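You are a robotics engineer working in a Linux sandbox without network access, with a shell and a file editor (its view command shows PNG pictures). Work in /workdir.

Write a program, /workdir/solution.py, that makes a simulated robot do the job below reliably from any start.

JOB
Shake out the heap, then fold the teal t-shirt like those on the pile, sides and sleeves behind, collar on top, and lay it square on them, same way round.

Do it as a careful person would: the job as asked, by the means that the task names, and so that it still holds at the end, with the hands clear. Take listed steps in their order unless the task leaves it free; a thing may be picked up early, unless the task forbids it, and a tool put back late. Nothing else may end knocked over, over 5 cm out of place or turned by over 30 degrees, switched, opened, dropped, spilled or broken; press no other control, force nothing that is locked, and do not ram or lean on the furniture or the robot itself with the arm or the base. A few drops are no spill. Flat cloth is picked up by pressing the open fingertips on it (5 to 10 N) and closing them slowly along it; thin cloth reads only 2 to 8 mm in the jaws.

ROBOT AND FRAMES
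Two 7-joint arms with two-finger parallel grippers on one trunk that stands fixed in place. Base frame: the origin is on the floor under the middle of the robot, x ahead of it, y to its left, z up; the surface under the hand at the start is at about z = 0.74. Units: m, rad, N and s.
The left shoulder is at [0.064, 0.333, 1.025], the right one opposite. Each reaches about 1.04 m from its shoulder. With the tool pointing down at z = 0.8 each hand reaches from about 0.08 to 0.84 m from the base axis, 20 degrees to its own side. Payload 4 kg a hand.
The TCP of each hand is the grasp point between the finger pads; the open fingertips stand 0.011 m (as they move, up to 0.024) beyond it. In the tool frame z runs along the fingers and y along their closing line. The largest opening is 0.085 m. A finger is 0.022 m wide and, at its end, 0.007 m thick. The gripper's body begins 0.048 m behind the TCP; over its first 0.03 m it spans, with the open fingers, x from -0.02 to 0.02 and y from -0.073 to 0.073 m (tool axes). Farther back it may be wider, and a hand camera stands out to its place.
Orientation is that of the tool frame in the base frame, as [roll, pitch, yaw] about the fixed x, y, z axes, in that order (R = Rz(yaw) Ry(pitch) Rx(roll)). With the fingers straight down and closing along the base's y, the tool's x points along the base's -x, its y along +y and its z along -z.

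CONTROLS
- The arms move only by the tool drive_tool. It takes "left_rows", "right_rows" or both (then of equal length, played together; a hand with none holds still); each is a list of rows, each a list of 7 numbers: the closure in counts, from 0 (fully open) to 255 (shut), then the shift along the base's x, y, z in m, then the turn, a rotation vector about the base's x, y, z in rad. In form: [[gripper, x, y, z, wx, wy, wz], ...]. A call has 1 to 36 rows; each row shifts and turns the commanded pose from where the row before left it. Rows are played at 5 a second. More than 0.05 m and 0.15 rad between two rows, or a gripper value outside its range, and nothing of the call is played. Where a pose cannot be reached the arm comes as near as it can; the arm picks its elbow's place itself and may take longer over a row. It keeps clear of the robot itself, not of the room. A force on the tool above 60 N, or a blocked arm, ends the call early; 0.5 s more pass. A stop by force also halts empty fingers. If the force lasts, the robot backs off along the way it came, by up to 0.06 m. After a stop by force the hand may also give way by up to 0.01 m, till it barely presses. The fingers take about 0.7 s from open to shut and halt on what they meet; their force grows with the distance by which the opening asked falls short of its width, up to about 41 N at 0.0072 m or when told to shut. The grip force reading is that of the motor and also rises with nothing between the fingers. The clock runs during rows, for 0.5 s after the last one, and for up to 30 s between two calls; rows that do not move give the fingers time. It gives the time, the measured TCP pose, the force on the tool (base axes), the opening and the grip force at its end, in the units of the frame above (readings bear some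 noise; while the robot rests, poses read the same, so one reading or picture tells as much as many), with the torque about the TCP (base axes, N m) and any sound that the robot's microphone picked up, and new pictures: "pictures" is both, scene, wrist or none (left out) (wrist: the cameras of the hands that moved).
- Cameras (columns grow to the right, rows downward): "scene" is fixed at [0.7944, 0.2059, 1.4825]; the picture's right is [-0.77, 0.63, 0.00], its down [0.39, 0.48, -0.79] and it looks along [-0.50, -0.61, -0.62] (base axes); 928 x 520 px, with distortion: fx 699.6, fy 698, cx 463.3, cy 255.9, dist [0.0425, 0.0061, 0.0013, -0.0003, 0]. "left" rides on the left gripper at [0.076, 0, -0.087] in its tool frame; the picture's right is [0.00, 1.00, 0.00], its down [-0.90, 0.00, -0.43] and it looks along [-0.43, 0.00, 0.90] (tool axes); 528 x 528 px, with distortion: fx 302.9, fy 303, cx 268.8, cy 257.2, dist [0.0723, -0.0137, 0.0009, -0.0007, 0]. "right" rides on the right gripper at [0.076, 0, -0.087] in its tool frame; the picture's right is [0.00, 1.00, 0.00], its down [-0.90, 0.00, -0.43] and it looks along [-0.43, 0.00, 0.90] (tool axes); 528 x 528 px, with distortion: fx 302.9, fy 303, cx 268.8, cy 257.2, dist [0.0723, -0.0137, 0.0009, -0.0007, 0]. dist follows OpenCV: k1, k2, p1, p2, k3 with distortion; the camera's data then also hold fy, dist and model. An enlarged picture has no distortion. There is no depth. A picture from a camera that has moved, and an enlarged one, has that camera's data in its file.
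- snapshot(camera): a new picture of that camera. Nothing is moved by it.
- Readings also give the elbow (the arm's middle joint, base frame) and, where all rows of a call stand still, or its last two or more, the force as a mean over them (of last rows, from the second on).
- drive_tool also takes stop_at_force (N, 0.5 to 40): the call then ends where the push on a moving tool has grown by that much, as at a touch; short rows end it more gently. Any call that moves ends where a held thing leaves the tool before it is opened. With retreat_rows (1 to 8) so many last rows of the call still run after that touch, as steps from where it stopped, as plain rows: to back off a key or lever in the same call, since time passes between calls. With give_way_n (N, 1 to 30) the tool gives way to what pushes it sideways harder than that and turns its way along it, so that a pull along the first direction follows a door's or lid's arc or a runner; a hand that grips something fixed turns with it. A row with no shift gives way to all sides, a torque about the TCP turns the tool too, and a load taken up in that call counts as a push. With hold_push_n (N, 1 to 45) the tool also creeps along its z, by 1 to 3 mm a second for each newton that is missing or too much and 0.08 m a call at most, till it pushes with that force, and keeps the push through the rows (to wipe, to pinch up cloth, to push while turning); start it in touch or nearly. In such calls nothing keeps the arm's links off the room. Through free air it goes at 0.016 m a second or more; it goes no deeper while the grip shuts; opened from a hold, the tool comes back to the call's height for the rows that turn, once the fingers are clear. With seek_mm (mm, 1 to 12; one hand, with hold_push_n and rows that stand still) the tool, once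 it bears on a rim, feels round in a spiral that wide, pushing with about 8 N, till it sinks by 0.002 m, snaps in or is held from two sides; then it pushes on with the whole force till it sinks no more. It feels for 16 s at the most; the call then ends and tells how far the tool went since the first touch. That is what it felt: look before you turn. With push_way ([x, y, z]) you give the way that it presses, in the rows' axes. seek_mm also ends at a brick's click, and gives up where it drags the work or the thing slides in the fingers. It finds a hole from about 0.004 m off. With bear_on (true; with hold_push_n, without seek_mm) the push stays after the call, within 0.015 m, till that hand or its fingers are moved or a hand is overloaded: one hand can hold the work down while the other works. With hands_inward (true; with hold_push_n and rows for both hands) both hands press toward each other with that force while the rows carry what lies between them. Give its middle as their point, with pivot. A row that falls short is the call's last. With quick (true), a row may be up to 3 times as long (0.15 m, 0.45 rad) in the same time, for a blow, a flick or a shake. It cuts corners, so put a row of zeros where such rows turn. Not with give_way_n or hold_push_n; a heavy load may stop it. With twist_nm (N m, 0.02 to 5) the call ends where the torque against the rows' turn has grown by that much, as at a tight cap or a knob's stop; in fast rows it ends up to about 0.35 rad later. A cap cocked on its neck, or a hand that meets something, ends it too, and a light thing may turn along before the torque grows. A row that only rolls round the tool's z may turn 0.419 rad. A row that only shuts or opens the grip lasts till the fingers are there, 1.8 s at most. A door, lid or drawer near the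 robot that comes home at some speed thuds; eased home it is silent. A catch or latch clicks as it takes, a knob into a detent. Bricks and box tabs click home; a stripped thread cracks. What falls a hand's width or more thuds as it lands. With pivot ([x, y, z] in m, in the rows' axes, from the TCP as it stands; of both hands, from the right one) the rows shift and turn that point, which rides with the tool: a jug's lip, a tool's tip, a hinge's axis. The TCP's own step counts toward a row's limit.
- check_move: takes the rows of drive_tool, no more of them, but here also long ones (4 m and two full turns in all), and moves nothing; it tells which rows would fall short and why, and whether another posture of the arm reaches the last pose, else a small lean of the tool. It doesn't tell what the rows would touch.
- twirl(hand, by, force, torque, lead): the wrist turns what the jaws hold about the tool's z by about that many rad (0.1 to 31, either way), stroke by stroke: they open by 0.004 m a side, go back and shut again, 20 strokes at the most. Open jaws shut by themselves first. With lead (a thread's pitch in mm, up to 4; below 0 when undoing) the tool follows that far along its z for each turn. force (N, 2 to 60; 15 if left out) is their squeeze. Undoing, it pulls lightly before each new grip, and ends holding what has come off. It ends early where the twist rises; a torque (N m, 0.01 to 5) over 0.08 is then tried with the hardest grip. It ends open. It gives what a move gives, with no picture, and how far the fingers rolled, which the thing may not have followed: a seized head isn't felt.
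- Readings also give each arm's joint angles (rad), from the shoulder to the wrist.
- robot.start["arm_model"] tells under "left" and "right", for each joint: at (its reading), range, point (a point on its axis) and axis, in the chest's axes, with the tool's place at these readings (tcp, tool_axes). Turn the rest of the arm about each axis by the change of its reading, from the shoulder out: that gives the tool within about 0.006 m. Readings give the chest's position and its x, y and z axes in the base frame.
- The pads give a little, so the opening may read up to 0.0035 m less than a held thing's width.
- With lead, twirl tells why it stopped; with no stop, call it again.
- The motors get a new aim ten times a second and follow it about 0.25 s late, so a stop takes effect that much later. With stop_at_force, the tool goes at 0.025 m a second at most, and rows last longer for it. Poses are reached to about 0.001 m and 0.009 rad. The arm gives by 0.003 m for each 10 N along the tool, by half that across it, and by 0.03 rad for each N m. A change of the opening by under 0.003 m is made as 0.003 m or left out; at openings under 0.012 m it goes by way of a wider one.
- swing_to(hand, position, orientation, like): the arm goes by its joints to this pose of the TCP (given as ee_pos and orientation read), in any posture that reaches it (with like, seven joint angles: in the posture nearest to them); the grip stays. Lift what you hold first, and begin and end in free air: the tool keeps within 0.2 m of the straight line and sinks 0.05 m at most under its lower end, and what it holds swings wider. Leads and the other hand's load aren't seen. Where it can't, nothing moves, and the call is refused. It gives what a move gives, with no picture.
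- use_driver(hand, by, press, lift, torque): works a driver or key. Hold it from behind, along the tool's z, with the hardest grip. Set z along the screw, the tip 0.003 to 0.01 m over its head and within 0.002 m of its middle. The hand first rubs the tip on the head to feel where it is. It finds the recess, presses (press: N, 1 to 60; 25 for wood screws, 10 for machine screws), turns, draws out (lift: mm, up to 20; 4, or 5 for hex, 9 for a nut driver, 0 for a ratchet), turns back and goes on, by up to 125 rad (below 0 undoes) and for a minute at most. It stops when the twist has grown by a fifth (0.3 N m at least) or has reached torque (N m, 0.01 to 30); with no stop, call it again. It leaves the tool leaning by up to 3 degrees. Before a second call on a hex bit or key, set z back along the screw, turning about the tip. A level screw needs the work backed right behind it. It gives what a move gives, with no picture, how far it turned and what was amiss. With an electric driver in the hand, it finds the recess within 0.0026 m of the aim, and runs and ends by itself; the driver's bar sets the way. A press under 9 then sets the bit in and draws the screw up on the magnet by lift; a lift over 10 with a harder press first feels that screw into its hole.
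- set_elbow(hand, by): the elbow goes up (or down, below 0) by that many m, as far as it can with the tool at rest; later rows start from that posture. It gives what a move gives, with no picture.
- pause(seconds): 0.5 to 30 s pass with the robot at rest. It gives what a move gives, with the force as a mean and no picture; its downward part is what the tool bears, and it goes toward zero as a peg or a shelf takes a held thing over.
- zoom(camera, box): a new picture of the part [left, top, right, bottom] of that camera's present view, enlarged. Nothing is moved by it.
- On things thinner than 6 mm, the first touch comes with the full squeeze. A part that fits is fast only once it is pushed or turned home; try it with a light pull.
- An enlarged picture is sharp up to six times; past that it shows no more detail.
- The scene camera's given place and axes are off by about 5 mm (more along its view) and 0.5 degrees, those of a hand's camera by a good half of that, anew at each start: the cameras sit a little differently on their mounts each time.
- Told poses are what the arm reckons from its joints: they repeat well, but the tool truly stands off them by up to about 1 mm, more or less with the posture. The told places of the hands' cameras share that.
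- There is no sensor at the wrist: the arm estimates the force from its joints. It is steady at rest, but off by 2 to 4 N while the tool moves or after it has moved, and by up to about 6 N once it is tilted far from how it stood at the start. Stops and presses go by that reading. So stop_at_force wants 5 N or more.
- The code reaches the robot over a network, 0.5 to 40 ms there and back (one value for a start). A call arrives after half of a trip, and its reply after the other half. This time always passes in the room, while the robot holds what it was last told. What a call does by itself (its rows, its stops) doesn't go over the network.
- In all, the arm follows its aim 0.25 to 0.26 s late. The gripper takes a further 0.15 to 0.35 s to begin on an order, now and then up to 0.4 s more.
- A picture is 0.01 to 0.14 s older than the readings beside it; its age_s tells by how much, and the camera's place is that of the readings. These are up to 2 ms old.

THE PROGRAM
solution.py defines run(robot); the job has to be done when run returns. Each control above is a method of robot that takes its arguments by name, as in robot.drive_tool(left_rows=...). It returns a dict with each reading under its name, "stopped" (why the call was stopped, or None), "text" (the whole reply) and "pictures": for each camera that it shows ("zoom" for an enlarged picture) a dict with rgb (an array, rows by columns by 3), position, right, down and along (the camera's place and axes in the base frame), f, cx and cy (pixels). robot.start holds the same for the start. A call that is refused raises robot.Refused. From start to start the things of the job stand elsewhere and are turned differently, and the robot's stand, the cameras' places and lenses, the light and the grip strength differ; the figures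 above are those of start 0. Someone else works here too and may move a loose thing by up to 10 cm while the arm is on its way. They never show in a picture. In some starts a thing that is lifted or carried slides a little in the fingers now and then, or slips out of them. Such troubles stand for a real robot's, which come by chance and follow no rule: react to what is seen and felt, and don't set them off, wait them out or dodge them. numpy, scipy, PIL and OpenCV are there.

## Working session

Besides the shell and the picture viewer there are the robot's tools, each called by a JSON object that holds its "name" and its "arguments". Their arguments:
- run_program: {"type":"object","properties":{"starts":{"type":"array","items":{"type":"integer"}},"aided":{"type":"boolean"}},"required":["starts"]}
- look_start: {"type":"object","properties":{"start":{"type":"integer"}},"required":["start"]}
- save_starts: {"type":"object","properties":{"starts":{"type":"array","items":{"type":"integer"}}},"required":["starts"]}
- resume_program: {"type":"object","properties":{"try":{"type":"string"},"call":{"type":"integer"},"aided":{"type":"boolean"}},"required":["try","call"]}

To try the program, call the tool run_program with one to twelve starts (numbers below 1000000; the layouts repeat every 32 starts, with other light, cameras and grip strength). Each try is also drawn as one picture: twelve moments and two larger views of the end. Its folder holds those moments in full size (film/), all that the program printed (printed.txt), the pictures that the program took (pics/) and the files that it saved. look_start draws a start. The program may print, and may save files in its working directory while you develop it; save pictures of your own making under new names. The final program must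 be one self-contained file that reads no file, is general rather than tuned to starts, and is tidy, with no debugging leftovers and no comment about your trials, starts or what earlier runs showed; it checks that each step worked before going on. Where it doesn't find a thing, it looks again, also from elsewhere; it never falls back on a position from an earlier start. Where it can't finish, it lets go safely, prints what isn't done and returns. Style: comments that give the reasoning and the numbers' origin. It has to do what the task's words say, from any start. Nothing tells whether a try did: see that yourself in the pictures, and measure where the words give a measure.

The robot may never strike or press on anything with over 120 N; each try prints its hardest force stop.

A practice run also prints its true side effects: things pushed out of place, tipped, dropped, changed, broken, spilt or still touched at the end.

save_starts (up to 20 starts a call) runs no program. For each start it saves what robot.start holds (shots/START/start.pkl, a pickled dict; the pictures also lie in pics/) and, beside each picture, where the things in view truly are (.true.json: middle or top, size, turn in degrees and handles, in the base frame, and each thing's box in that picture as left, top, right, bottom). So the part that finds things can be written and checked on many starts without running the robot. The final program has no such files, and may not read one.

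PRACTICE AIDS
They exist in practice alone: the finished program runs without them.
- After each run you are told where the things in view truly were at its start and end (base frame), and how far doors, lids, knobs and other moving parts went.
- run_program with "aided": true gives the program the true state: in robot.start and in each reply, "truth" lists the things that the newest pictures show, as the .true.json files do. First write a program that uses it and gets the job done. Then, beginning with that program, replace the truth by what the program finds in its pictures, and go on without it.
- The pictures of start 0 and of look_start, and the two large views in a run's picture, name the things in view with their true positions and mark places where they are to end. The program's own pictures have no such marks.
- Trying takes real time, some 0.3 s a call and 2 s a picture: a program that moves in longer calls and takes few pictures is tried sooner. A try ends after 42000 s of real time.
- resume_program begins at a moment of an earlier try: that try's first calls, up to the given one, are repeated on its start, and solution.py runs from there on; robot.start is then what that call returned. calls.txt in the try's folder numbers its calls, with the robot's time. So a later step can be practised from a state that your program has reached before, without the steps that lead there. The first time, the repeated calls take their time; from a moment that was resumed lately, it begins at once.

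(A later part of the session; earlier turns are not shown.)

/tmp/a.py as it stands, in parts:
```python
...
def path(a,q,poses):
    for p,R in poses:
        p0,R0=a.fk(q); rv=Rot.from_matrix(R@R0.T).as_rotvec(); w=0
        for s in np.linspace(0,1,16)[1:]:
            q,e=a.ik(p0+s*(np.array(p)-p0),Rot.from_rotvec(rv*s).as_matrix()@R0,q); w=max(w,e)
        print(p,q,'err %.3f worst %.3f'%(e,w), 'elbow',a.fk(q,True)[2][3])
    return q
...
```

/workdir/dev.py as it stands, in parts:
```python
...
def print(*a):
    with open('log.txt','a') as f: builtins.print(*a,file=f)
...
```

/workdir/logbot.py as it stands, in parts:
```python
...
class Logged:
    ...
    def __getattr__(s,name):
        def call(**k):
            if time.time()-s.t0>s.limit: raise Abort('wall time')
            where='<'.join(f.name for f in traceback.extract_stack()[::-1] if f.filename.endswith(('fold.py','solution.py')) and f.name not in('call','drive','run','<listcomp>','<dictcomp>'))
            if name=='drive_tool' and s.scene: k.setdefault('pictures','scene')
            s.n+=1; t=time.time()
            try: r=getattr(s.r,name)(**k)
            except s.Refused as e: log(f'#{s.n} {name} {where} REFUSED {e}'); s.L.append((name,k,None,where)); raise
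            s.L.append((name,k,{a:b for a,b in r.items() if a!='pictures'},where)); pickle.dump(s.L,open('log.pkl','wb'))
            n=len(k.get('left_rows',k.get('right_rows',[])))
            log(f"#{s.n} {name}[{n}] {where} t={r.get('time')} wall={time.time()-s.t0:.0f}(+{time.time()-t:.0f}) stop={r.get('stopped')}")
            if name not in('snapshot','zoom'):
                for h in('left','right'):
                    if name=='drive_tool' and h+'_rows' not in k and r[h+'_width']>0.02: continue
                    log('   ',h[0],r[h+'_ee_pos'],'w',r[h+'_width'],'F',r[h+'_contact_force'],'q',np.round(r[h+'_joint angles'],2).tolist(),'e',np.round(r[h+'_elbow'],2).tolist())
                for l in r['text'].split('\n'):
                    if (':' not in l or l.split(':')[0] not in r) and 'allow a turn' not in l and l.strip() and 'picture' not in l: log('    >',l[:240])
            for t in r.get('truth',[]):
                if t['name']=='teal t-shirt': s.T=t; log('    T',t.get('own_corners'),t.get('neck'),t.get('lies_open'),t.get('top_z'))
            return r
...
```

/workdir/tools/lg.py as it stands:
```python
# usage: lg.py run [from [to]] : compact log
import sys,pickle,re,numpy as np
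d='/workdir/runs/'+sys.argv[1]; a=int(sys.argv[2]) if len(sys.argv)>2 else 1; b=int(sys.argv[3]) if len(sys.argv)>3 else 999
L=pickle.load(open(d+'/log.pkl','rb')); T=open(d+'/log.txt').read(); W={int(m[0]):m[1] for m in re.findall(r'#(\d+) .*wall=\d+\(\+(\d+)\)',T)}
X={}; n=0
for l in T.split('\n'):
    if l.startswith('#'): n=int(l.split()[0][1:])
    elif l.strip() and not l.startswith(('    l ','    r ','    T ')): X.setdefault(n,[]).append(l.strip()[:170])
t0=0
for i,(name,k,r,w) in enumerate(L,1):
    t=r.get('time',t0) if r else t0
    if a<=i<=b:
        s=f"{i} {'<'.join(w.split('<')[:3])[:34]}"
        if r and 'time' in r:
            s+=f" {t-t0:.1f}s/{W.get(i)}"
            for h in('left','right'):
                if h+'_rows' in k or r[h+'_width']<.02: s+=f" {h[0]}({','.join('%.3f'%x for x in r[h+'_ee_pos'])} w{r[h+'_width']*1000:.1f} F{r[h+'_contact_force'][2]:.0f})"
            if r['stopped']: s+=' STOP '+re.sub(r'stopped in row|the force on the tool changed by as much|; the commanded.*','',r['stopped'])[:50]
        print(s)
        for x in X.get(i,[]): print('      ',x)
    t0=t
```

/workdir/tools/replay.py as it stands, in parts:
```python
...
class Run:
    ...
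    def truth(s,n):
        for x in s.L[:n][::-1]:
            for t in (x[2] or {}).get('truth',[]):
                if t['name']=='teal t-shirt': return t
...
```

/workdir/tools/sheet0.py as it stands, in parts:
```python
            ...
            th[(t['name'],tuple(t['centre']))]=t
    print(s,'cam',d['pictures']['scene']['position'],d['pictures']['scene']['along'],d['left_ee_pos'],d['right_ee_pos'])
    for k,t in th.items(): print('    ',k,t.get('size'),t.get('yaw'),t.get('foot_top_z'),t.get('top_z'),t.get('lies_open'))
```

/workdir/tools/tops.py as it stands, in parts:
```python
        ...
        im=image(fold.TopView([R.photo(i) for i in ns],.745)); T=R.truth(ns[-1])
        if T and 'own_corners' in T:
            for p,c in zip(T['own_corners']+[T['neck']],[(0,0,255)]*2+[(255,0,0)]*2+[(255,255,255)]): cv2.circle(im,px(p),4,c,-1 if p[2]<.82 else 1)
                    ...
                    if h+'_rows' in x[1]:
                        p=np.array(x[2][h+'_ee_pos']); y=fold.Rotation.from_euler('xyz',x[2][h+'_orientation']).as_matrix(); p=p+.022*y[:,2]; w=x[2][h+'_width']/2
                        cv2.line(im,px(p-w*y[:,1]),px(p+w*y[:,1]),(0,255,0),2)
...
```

```bash
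cd /workdir/tools; python tops.py tips 0.9 3 011_start5:40-40 011_start16:38-38 011_start9:42-42 011_start2:71-71 011_start31:38-38 011_start10:60-60 011_start19:41-41 011_start23:39-39 011_start27:42-42; python lg.py 011_start31 | cut -c1-200
```

```text
1 unpark<survey 4.6s/12 l(0.450,0.120,1.101 w85.3 F-2) r(0.450,-0.280,1.100 w85.3 F1)
2 unpark<survey 3.7s/9
3 unpark<survey 7.3s/16
4 photo<take_photos<survey
5 photo<take_photos<survey
       shirt at [ 0.124 -0.796 35.   ], outline 0.00, body 0.00, print []
6 move<grasp_heap<step 1.9s/5 l(0.494,0.389,1.171 w85.3 F-1) r(0.571,-0.276,1.041 w85.3 F1)
7 photo<grasp_heap<step
8 move<grasp_heap<step 1.4s/24 r(0.582,-0.271,0.842 w85.3 F1)
9 grip<grasp_heap<step 3.5s/317 r(0.582,-0.271,0.842 w7.3 F2)
10 move<hang<take_hem 2.2s/243 l(0.494,0.390,1.171 w85.3 F-1) r(0.649,-0.112,1.170 w6.7 F-0)
11 move<hang<take_hem 1.9s/221 r(0.710,0.039,1.552 w6.7 F-1)
12 move<shake<hang 2.1s/218 r(0.712,0.039,1.550 w6.7 F-0)
13 move<take_hem<shake_out 4.8s/249 r(0.369,-0.250,0.882 w6.5 F2)
14 grip<take_hem<shake_out 1.5s/67 r(0.369,-0.250,0.882 w85.3 F2)
15 move<take_hem<shake_out 2.2s/24 l(0.562,0.055,1.070 w85.3 F-0) r(0.674,-0.281,1.171 w85.3 F0)
16 photo<extreme<take_extreme
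17 move<pinch<take_extreme 2.4s/49 l(0.589,-0.059,0.788 w50.5 F-1)
18 press<pinch<take_extreme 2.3s/89 l(0.590,-0.060,0.765 w50.8 F7)
19 press<pinch<take_extreme 5.5s/286 l(0.589,-0.062,0.769 w8.4 F9)
20 move<hang<take_sleeve 3.1s/120 l(0.568,0.016,1.162 w8.1 F-2) r(0.675,-0.280,1.171 w85.3 F0)
21 move<hang<take_sleeve 2.9s/115 l(0.541,0.089,1.559 w8.1 F-3)
22 move<shake<hang 2.5s/155 l(0.541,0.090,1.558 w8.1 F-2)
23 move<take_sleeve<shake_out 3.7s/182 l(0.821,0.239,1.207 w7.6 F-1) r(0.514,-0.142,1.071 w85.3 F1)
24 photo<extreme<take_sleeve
25 photo<extreme<take_extreme
26 move<pinch<take_extreme 1.9s/66 l(0.821,0.239,1.208 w7.6 F-1) r(0.589,0.070,0.790 w50.5 F1)
27 press<pinch<take_extreme 2.3s/70 l(0.821,0.238,1.207 w7.6 F-1) r(0.588,0.069,0.766 w50.5 F2)
28 press<pinch<take_extreme 1.1s/43 l(0.820,0.238,1.207 w7.6 F-1) r(0.589,0.070,0.763 w50.8 F7)
29 press<pinch<take_extreme 5.5s/275 l(0.820,0.238,1.207 w7.6 F-1) r(0.590,0.071,0.766 w4.3 F9)
30 move<spread<shake_out 2.8s/127 l(0.741,0.261,1.315 w7.6 F-2) r(0.738,-0.279,1.309 w4.3 F0)
31 feel<spread<shake_out 2.9s/125 l(0.741,0.321,1.316 w7.6 F-1) r(0.738,-0.293,1.309 w4.3 F1)
32 move<spread<shake_out 0.7s/32 l(0.740,0.315,1.316 w7.6 F-2) r(0.738,-0.293,1.309 w4.3 F1)
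33 move<shake<spread 1.8s/73 l(0.736,0.313,1.325 w7.6 F2) r(0.734,-0.294,1.319 w4.3 F4)
34 move<carry<spread 4.0s/216 l(0.310,0.330,0.819 w7.6 F2) r(0.308,-0.275,0.792 w4.3 F0)
35 grip<release<take_shoulder 1.4s/88 l(0.311,0.331,0.818 w7.6 F4) r(0.309,-0.275,0.792 w35.1 F0)
36 move<release<take_shoulder 1.7s/113 l(0.310,0.331,0.818 w7.6 F4) r(0.305,-0.274,0.902 w35.1 F0)
37 move<take_shoulder<shake_out 2.2s/109 l(0.310,0.331,0.818 w7.6 F3) r(0.618,-0.112,1.121 w84.8 F0)
38 photo<extreme<take_extreme
39 move<pinch<take_extreme 1.6s/83 l(0.310,0.331,0.818 w7.6 F2) r(0.621,-0.012,0.787 w50.0 F2)
40 press<pinch<take_extreme 2.3s/203 l(0.310,0.331,0.818 w7.6 F3) r(0.620,-0.013,0.763 w50.0 F6)
41 press<pinch<take_extreme 5.5s/520 l(0.310,0.331,0.818 w7.6 F3) r(0.621,-0.010,0.766 w4.9 F9)
42 move<spread<lay_flat 4.4s/503 l(0.760,0.198,1.454 w7.3 F-2) r(0.759,-0.280,1.449 w4.1 F0)
43 feel<spread<lay_flat 2.9s/269 l(0.759,0.254,1.455 w7.3 F-2) r(0.759,-0.290,1.448 w4.1 F0)
44 move<spread<lay_flat 0.7s/69 l(0.759,0.248,1.455 w7.3 F-2) r(0.758,-0.291,1.449 w4.1 F0)
45 move<shake<spread 1.8s/146 l(0.757,0.246,1.458 w6.7 F-1) r(0.757,-0.290,1.451 w4.1 F2)
46 move<carry<spread 5.0s/470 l(0.311,0.259,0.825 w6.7 F-0) r(0.309,-0.278,0.800 w4.1 F1)
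47 grip<release<lay_flat 2.4s/160 l(0.311,0.258,0.824 w34.8 F-0) r(0.309,-0.278,0.800 w34.8 F0)
48 move<release<lay_flat 1.1s/37 l(0.302,0.259,0.924 w34.8 F-1) r(0.304,-0.276,0.902 w34.8 F-0)
49 move<look 2.3s/9 l(0.494,0.311,1.272 w84.8 F-2) r(0.524,-0.093,1.271 w84.8 F0)
50 photo<take_photos<look
51 photo<take_photos<look
       shirt at [ 3.96000e-01 -2.10000e-02 -1.07049e+02], outline 0.39, body 0.81, print []
52 move<pinch<turn_over 2.5s/16 l(0.691,0.237,0.779 w50.0 F0) r(0.545,-0.253,0.778 w50.0 F-0)
53 press<pinch<turn_over 1.7s/61 l(0.691,0.238,0.763 w50.5 F7) r(0.545,-0.252,0.764 w50.5 F6)
54 press<pinch<turn_over 5.5s/214 l(0.692,0.236,0.766 w5.1 F9) r(0.546,-0.250,0.767 w2.4 F9)
55 move<spread<lay_flat 3.2s/94 l(0.758,0.238,1.449 w4.9 F-1) r(0.758,-0.279,1.451 w2.4 F-0)
56 feel<spread<lay_flat 2.9s/70 l(0.758,0.297,1.449 w5.1 F-0) r(0.758,-0.293,1.450 w2.4 F0)
57 move<spread<lay_flat 0.8s/19 l(0.759,0.290,1.450 w4.9 F-1) r(0.758,-0.293,1.450 w2.4 F0)
58 move<shake<spread 1.7s/41 l(0.757,0.289,1.452 w4.9 F-2) r(0.756,-0.294,1.454 w2.4 F2)
59 move<carry<spread 4.9s/170 l(0.307,0.304,0.824 w4.9 F-0) r(0.307,-0.274,0.798 w2.4 F-0)
60 grip<release<lay_flat 1.3s/50 l(0.307,0.305,0.824 w34.8 F-0) r(0.307,-0.274,0.799 w35.1 F1)
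61 move<release<lay_flat 1.1s/29 l(0.305,0.304,0.925 w34.8 F-2) r(0.305,-0.275,0.902 w35.1 F-1)
62 move<look 2.3s/16 l(0.495,0.311,1.273 w85.3 F-1) r(0.524,-0.093,1.272 w85.3 F2)
63 photo<take_photos<look
64 photo<take_photos<look
       shirt at [ 4.6400e-01 -6.0000e-02 -9.1307e+01], outline 0.42, body 0.94, print []
65 move<pinch<turn_over 2.4s/17 l(0.676,0.199,0.778 w50.5 F0) r(0.672,-0.242,0.778 w50.5 F1)
66 press<pinch<turn_over 1.7s/90 l(0.676,0.200,0.763 w50.8 F9) r(0.671,-0.242,0.763 w50.5 F4)
67 press<pinch<turn_over 1.2s/53 l(0.676,0.200,0.763 w50.8 F9) r(0.671,-0.241,0.762 w50.8 F8)
68 press<pinch<turn_over 5.5s/211 l(0.677,0.198,0.766 w6.7 F9) r(0.673,-0.239,0.766 w4.3 F8)
69 move<spread<lay_flat 2.7s/80 l(0.758,0.168,1.446 w3.5 F-2) r(0.758,-0.278,1.450 w4.3 F1)
70 feel<spread<lay_flat 2.4s/55 l(0.756,0.193,1.448 w3.5 F-1) r(0.757,-0.277,1.449 w4.3 F1) STOP  2 (left hand):  as was asked
71 move<spread<lay_flat 0.7s/19 l(0.758,0.187,1.449 w3.5 F-2) r(0.758,-0.278,1.450 w4.3 F0)
72 move<shake<spread 1.7s/48 l(0.755,0.185,1.449 w3.5 F-1) r(0.756,-0.278,1.451 w4.3 F1)
73 move<carry<spread 4.9s/209 l(0.309,0.183,0.826 w3.5 F-1) r(0.308,-0.276,0.801 w4.3 F0)
74 grip<release<lay_flat 1.8s/65 l(0.310,0.183,0.826 w34.3 F-2) r(0.308,-0.276,0.801 w35.6 F-1)
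75 move<release<lay_flat 1.1s/27 l(0.302,0.185,0.925 w34.8 F-2) r(0.303,-0.277,0.902 w35.6 F-0)
76 move<look 3.0s/19 l(0.495,0.310,1.271 w85.3 F-1) r(0.524,-0.093,1.270 w84.8 F0)
77 photo<take_photos<look
78 photo<take_photos<look
       shirt at [  0.477  -0.092 -83.239], outline 0.38, body 0.94, print [[ 0.503 -0.114]]
79 move<pinch<fold_across 3.7s/32 l(0.676,0.021,0.778 w50.0 F-2) r(0.301,-0.025,0.778 w50.0 F1)
80 press<pinch<fold_across 1.7s/58 l(0.677,0.019,0.763 w50.5 F8) r(0.302,-0.024,0.766 w50.0 F4)
81 press<pinch<fold_across 1.1s/46 l(0.677,0.019,0.763 w50.8 F9) r(0.302,-0.024,0.765 w50.5 F8)
82 press<pinch<fold_across 5.6s/319 l(0.678,0.018,0.766 w5.7 F9) r(0.303,-0.023,0.768 w6.7 F9)
83 move<carry<fold_across 4.5s/321 l(0.819,0.059,1.171 w3.5 F-1) r(0.640,-0.278,1.183 w5.9 F0)
       Traceback (most recent call last):
       File "solution.py", line 12, in run
       try: fold.run(logbot.Logged(robot,8400))
       ~~~~~~~~^^^^^^^^^^^^^^^^^^^^^^^^^^^
       File "/workdir/fold.py", line 830, in run
       Job(robot).run()
       ~~~~~~~~~~~~~~^^
       File "/workdir/fold.py", line 814, in run
       finished = self.step()
       File "/workdir/fold.py", line 790, in step
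       self.fold_across(view, pose)
       ~~~~~~~~~~~~~~~~^^^^^^^^^^^^
       File "/workdir/fold.py", line 739, in fold_across
       arms.call('pause', seconds=0.5)
       ~~~~~~~~~^^^^^^^^^^^^^^^^^^^^^^
       File "/workdir/fold.py", line 291, in call
       reply = getattr(self.robot, name)(**arguments)
       File "/workdir/logbot.py", line 11, in call
       if time.time()-s.t0>s.limit: raise Abort('wall time')
       ^^^^^^^^^^^^^^^^^^^^^^^^
       logbot.Abort: wall time
```

View /workdir/v/a.png

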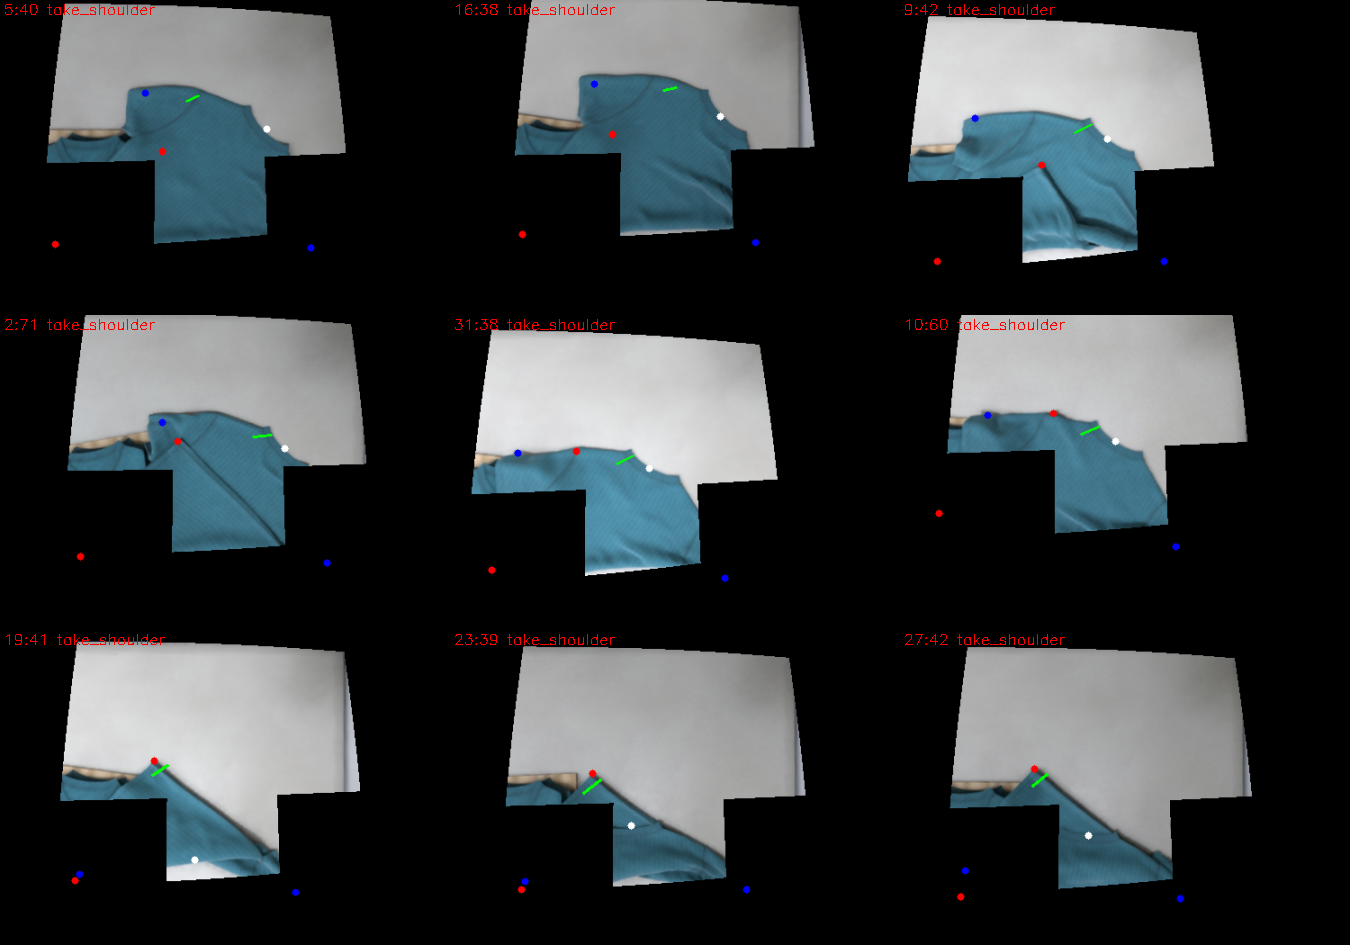

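```bash
cd /workdir/tools; cat > /tmp/q.py <<'E'
from replay import *
import glob
for d in sorted(glob.glob('/workdir/runs/011_*')):
    R=Run(os.path.basename(d)); out=[]
    for i,(name,k,r,w) in enumerate(R.L,1):
        if not r: continue
        if w.startswith('move<take_sleeve') and 'right_rows' in k and r['left_width']<.02 and r['left_ee_pos'][2]>1.1:
            T0=R.truth(i-1); T=R.truth(i); h0=np.array(R.L[i-2][2]['left_ee_pos']); h=np.array(r['left_ee_pos'])
            c0=np.array(T0['own_corners']); c=np.array(T['own_corners']); j=c0[:,2].argmin()
            out.append(f"trail2 #{i} depth {h0[2]-c0[j,2]:.2f} (c{j}) tipdist from hand {np.linalg.norm(c[j,:2]-h[:2]):.3f} 3d {np.linalg.norm(c[j]-h):.3f} w{r['left_width']}")
        if w.startswith('press'):
            for hh in fold.HANDS:
                if hh+'_rows' in k and k[hh+'_rows'][0][0]==255:
                    z=fold.Rotation.from_euler('xyz',r[hh+'_orientation']).as_matrix()[:,2]; t=np.degrees(np.arccos(-z[2]))
                    if t>6: out.append(f"   tilt #{i} {hh} {t:.0f} w={r[hh+'_width']} z={r[hh+'_ee_pos'][2]}")
        if w.startswith('feel'): out.append(f"   feel #{i} {w[5:30]} span {np.linalg.norm(np.subtract(r['left_ee_pos'],r['right_ee_pos'])):.3f} from {np.linalg.norm(np.subtract(R.L[i-2][2]['left_ee_pos'],R.L[i-2][2]['right_ee_pos'])):.3f} Fy {r['left_contact_force'][1]} {r['right_contact_force'][1]} {'STOP' if r['stopped'] else ''}")
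    print(R.name); print('\n'.join(out))
E
PYTHONPATH=/workdir/tools python /tmp/q.py; python lg.py 011_start2 | grep press | cut -c1-150; python lg.py 011_start19 | grep press | cut -c1-150
```

```text
18 press<pinch<take_extreme 2.4s/93 l(0.548,-0.239,0.768 w50.9 F5)
19 press<pinch<take_extreme 2.0s/86 l(0.547,-0.241,0.770 w31.5 F8)
20 press<pinch<take_extreme 1.9s/81 l(0.550,-0.239,0.771 w16.7 F9)
21 press<pinch<take_extreme 5.5s/269 l(0.548,-0.241,0.771 w6.1 F8)
33 press<pinch<take_extreme 2.3s/119 r(0.643,-0.007,0.774 w50.5 F3)
34 press<pinch<take_extreme 1.2s/56 r(0.643,-0.007,0.771 w50.5 F4)
35 press<pinch<take_extreme 1.3s/84 r(0.643,-0.006,0.770 w31.2 F7)
36 press<pinch<take_extreme 1.5s/96 r(0.644,-0.005,0.771 w14.4 F7)
37 press<pinch<take_extreme 5.6s/387 r(0.644,-0.006,0.771 w6.5 F7)
46 press<pinch<take_extreme 2.4s/234 l(0.629,-0.122,0.765 w50.5 F3)
47 press<pinch<take_extreme 1.1s/137 l(0.628,-0.122,0.765 w50.9 F7)
48 press<pinch<take_extreme 2.1s/203 l(0.627,-0.124,0.767 w31.9 F7)
49 press<pinch<take_extreme 1.3s/126 l(0.627,-0.125,0.768 w14.8 F8)
50 press<pinch<take_extreme 5.6s/507 l(0.628,-0.124,0.768 w6.8 F7)
58 press<pinch<take_extreme 2.3s/70 l(0.819,0.094,1.205 w3.0 F-1) r(0.523,-0.171,0.765 w50.2 F2)
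59 press<pinch<take_extreme 1.2s/38 l(0.819,0.094,1.205 w3.0 F-1) r(0.523,-0.171,0.764 w50.5 F7)
60 press<pinch<take_extreme 1.3s/47 l(0.819,0.094,1.205 w3.0 F-1) r(0.524,-0.169,0.766 w31.2 F8)
61 press<pinch<take_extreme 1.3s/46 l(0.819,0.094,1.205 w3.0 F-1) r(0.524,-0.169,0.767 w15.6 F7)
62 press<pinch<take_extreme 5.6s/250 l(0.819,0.094,1.205 w3.0 F-1) r(0.524,-0.169,0.767 w8.4 F7)
73 press<pinch<take_extreme 2.4s/78 l(0.354,0.248,0.817 w3.0 F1) r(0.687,-0.256,0.774 w50.5 F1)
74 press<pinch<take_extreme 1.1s/86 l(0.354,0.248,0.817 w3.0 F1) r(0.686,-0.255,0.769 w50.5 F2)
75 press<pinch<take_extreme 1.2s/50 l(0.354,0.248,0.817 w3.0 F1) r(0.687,-0.255,0.764 w50.5 F3)
76 press<pinch<take_extreme 1.1s/39 l(0.354,0.248,0.817 w3.0 F1) r(0.687,-0.255,0.763 w50.5 F5)
77 press<pinch<take_extreme 1.6s/56 l(0.354,0.248,0.817 w3.0 F1) r(0.688,-0.254,0.765 w31.9 F8)
78 press<pinch<take_extreme 1.8s/73 l(0.354,0.248,0.817 w3.0 F1) r(0.688,-0.254,0.766 w15.6 F7)
79 press<pinch<take_extreme 5.6s/256 l(0.354,0.248,0.817 w3.0 F1) r(0.688,-0.254,0.767 w6.1 F7)
18 press<pinch<take_extreme 2.3s/97 l(0.568,-0.164,0.766 w50.8 F6)
19 press<pinch<take_extreme 2.0s/92 l(0.566,-0.167,0.769 w30.8 F8)
20 press<pinch<take_extreme 1.4s/59 l(0.567,-0.166,0.770 w15.6 F7)
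21 press<pinch<take_extreme 5.5s/248 l(0.567,-0.166,0.770 w8.4 F8)
29 press<pinch<take_extreme 2.3s/97 l(0.820,0.164,1.207 w6.8 F2) r(0.584,-0.023,0.763 w50.4 F6)
30 press<pinch<take_extreme 2.0s/90 l(0.820,0.164,1.207 w6.8 F2) r(0.585,-0.023,0.766 w29.6 F8)
31 press<pinch<take_extreme 1.4s/55 l(0.820,0.164,1.207 w6.8 F2) r(0.585,-0.023,0.766 w16.4 F6)
32 press<pinch<take_extreme 5.5s/260 l(0.820,0.164,1.207 w6.8 F2) r(0.585,-0.023,0.766 w4.8 F7)
43 press<pinch<take_extreme 2.3s/169 l(0.317,0.263,0.817 w6.4 F-0) r(0.633,0.026,0.768 w50.4 F6)Traceback (most recent call last):
  File "/tmp/q.py", line 1, in <module>
    from replay import *
  File "/workdir/tools/replay.py", line 1, in <module>
    import sys,pickle,json,glob,cv2,numpy as np,os
ModuleNotFoundError: No module named 'cv2'
```

```bash
cd /workdir/tools; echo $PYTHONPATH; cp /tmp/q.py ./q.py; python q.py
```

```text
011_start0

011_start1
   tilt #20 left 23 w=0.004 z=0.7702
trail2 #24 depth 0.63 (c3) tipdist from hand 0.204 3d 0.503 w0.0036
   feel #32 spread<shake_out<step span 0.604 from 0.533 Fy -6.1 1.1 
   feel #44 spread<lay_flat<shake_out span 0.582 from 0.509 Fy -6.6 1.3 
   tilt #68 left 21 w=0.0044 z=0.7697
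trail2 #72 depth 0.69 (c2) tipdist from hand 0.266 3d 0.534 w0.004
   feel #80 spread<shake_out<step span 0.629 from 0.555 Fy -5.0 -1.0 
011_start10
trail2 #23 depth 0.64 (c3) tipdist from hand 0.217 3d 0.515 w0.0067
trail2 #46 depth 0.66 (c3) tipdist from hand 0.271 3d 0.536 w0.0064
   feel #53 spread<shake_out<step span 0.591 from 0.516 Fy -1.3 0.4 
   feel #66 spread<lay_flat<shake_out span 0.527 from 0.469 Fy -4.2 5.9 STOP
011_start16
   tilt #20 left 6 w=0.0048 z=0.7673
trail2 #24 depth 0.75 (c3) tipdist from hand 0.355 3d 0.585 w0.0041
   feel #31 spread<shake_out<step span 0.641 from 0.567 Fy -0.9 -0.5 
   tilt #41 right 9 w=0.0029 z=0.7672
   feel #43 spread<lay_flat<shake_out span 0.623 from 0.584 Fy -4.7 4.6 STOP
   feel #57 spread<lay_flat<turn_over span 0.343 from 0.321 Fy -4.0 2.7 STOP
   tilt #69 left 7 w=0.0 z=0.7648
   tilt #69 right 6 w=0.0019 z=0.7675
   tilt #89 left 10 w=0.0077 z=0.7679
trail2 #93 depth 0.73 (c2) tipdist from hand 0.393 3d 0.610 w0.0041
011_start19
trail2 #25 depth 0.71 (c3) tipdist from hand 0.324 3d 0.564 w0.0068
   feel #34 spread<shake_out<step span 0.623 from 0.546 Fy -0.7 2.4 
011_start2
   tilt #21 left 11 w=0.0061 z=0.7712
trail2 #25 depth 0.66 (c3) tipdist from hand 0.211 3d 0.513 w0.0049
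trail2 #54 depth 0.75 (c3) tipdist from hand 0.418 3d 0.625 w0.003
   feel #64 spread<shake_out<step span 0.679 from 0.603 Fy -2.2 2.6 
011_start23
   tilt #20 left 8 w=0.0085 z=0.7711
trail2 #24 depth 0.70 (c3) tipdist from hand 0.280 3d 0.532 w0.0078
   feel #32 spread<shake_out<step span 0.600 from 0.526 Fy -0.8 -0.6 
011_start27
trail2 #25 depth 0.69 (c3) tipdist from hand 0.280 3d 0.540 w0.0071
   feel #35 spread<shake_out<step span 0.594 from 0.519 Fy 0.2 2.1 
   feel #48 spread<lay_flat<shake_out span 0.445 from 0.376 Fy -3.5 4.8 
trail2 #78 depth 0.75 (c0) tipdist from hand 0.412 3d 0.619 w0.0036
011_start29
trail2 #25 depth 0.67 (c3) tipdist from hand 0.252 3d 0.529 w0.0045
011_start31
trail2 #23 depth 0.69 (c3) tipdist from hand 0.310 3d 0.557 w0.0076
   feel #31 spread<shake_out<step span 0.614 from 0.540 Fy -1.9 1.8 
   feel #43 spread<lay_flat<shake_out span 0.544 from 0.478 Fy -6.1 6.7 
   feel #56 spread<lay_flat<turn_over span 0.590 from 0.518 Fy -4.3 3.5 
   feel #70 spread<lay_flat<turn_over span 0.470 from 0.446 Fy -5.4 6.7 STOP
011_start5
   tilt #19 left 7 w=0.0027 z=0.7679
trail2 #23 depth 0.76 (c3) tipdist from hand 0.405 3d 0.618 w0.0024
   feel #33 spread<shake_out<step span 0.680 from 0.604 Fy 0.2 2.0 
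   tilt #43 right 8 w=0.0027 z=0.7673
   feel #45 spread<lay_flat<shake_out span 0.593 from 0.551 Fy -5.2 7.1 STOP
011_start9
trail2 #25 depth 0.73 (c3) tipdist from hand 0.329 3d 0.568 w0.0064
   feel #35 spread<shake_out<step span 0.622 from 0.547 Fy -1.2 1.6 
   feel #50 spread<lay_flat<shake_out span 0.619 from 0.548 Fy -4.9 4.6 
```

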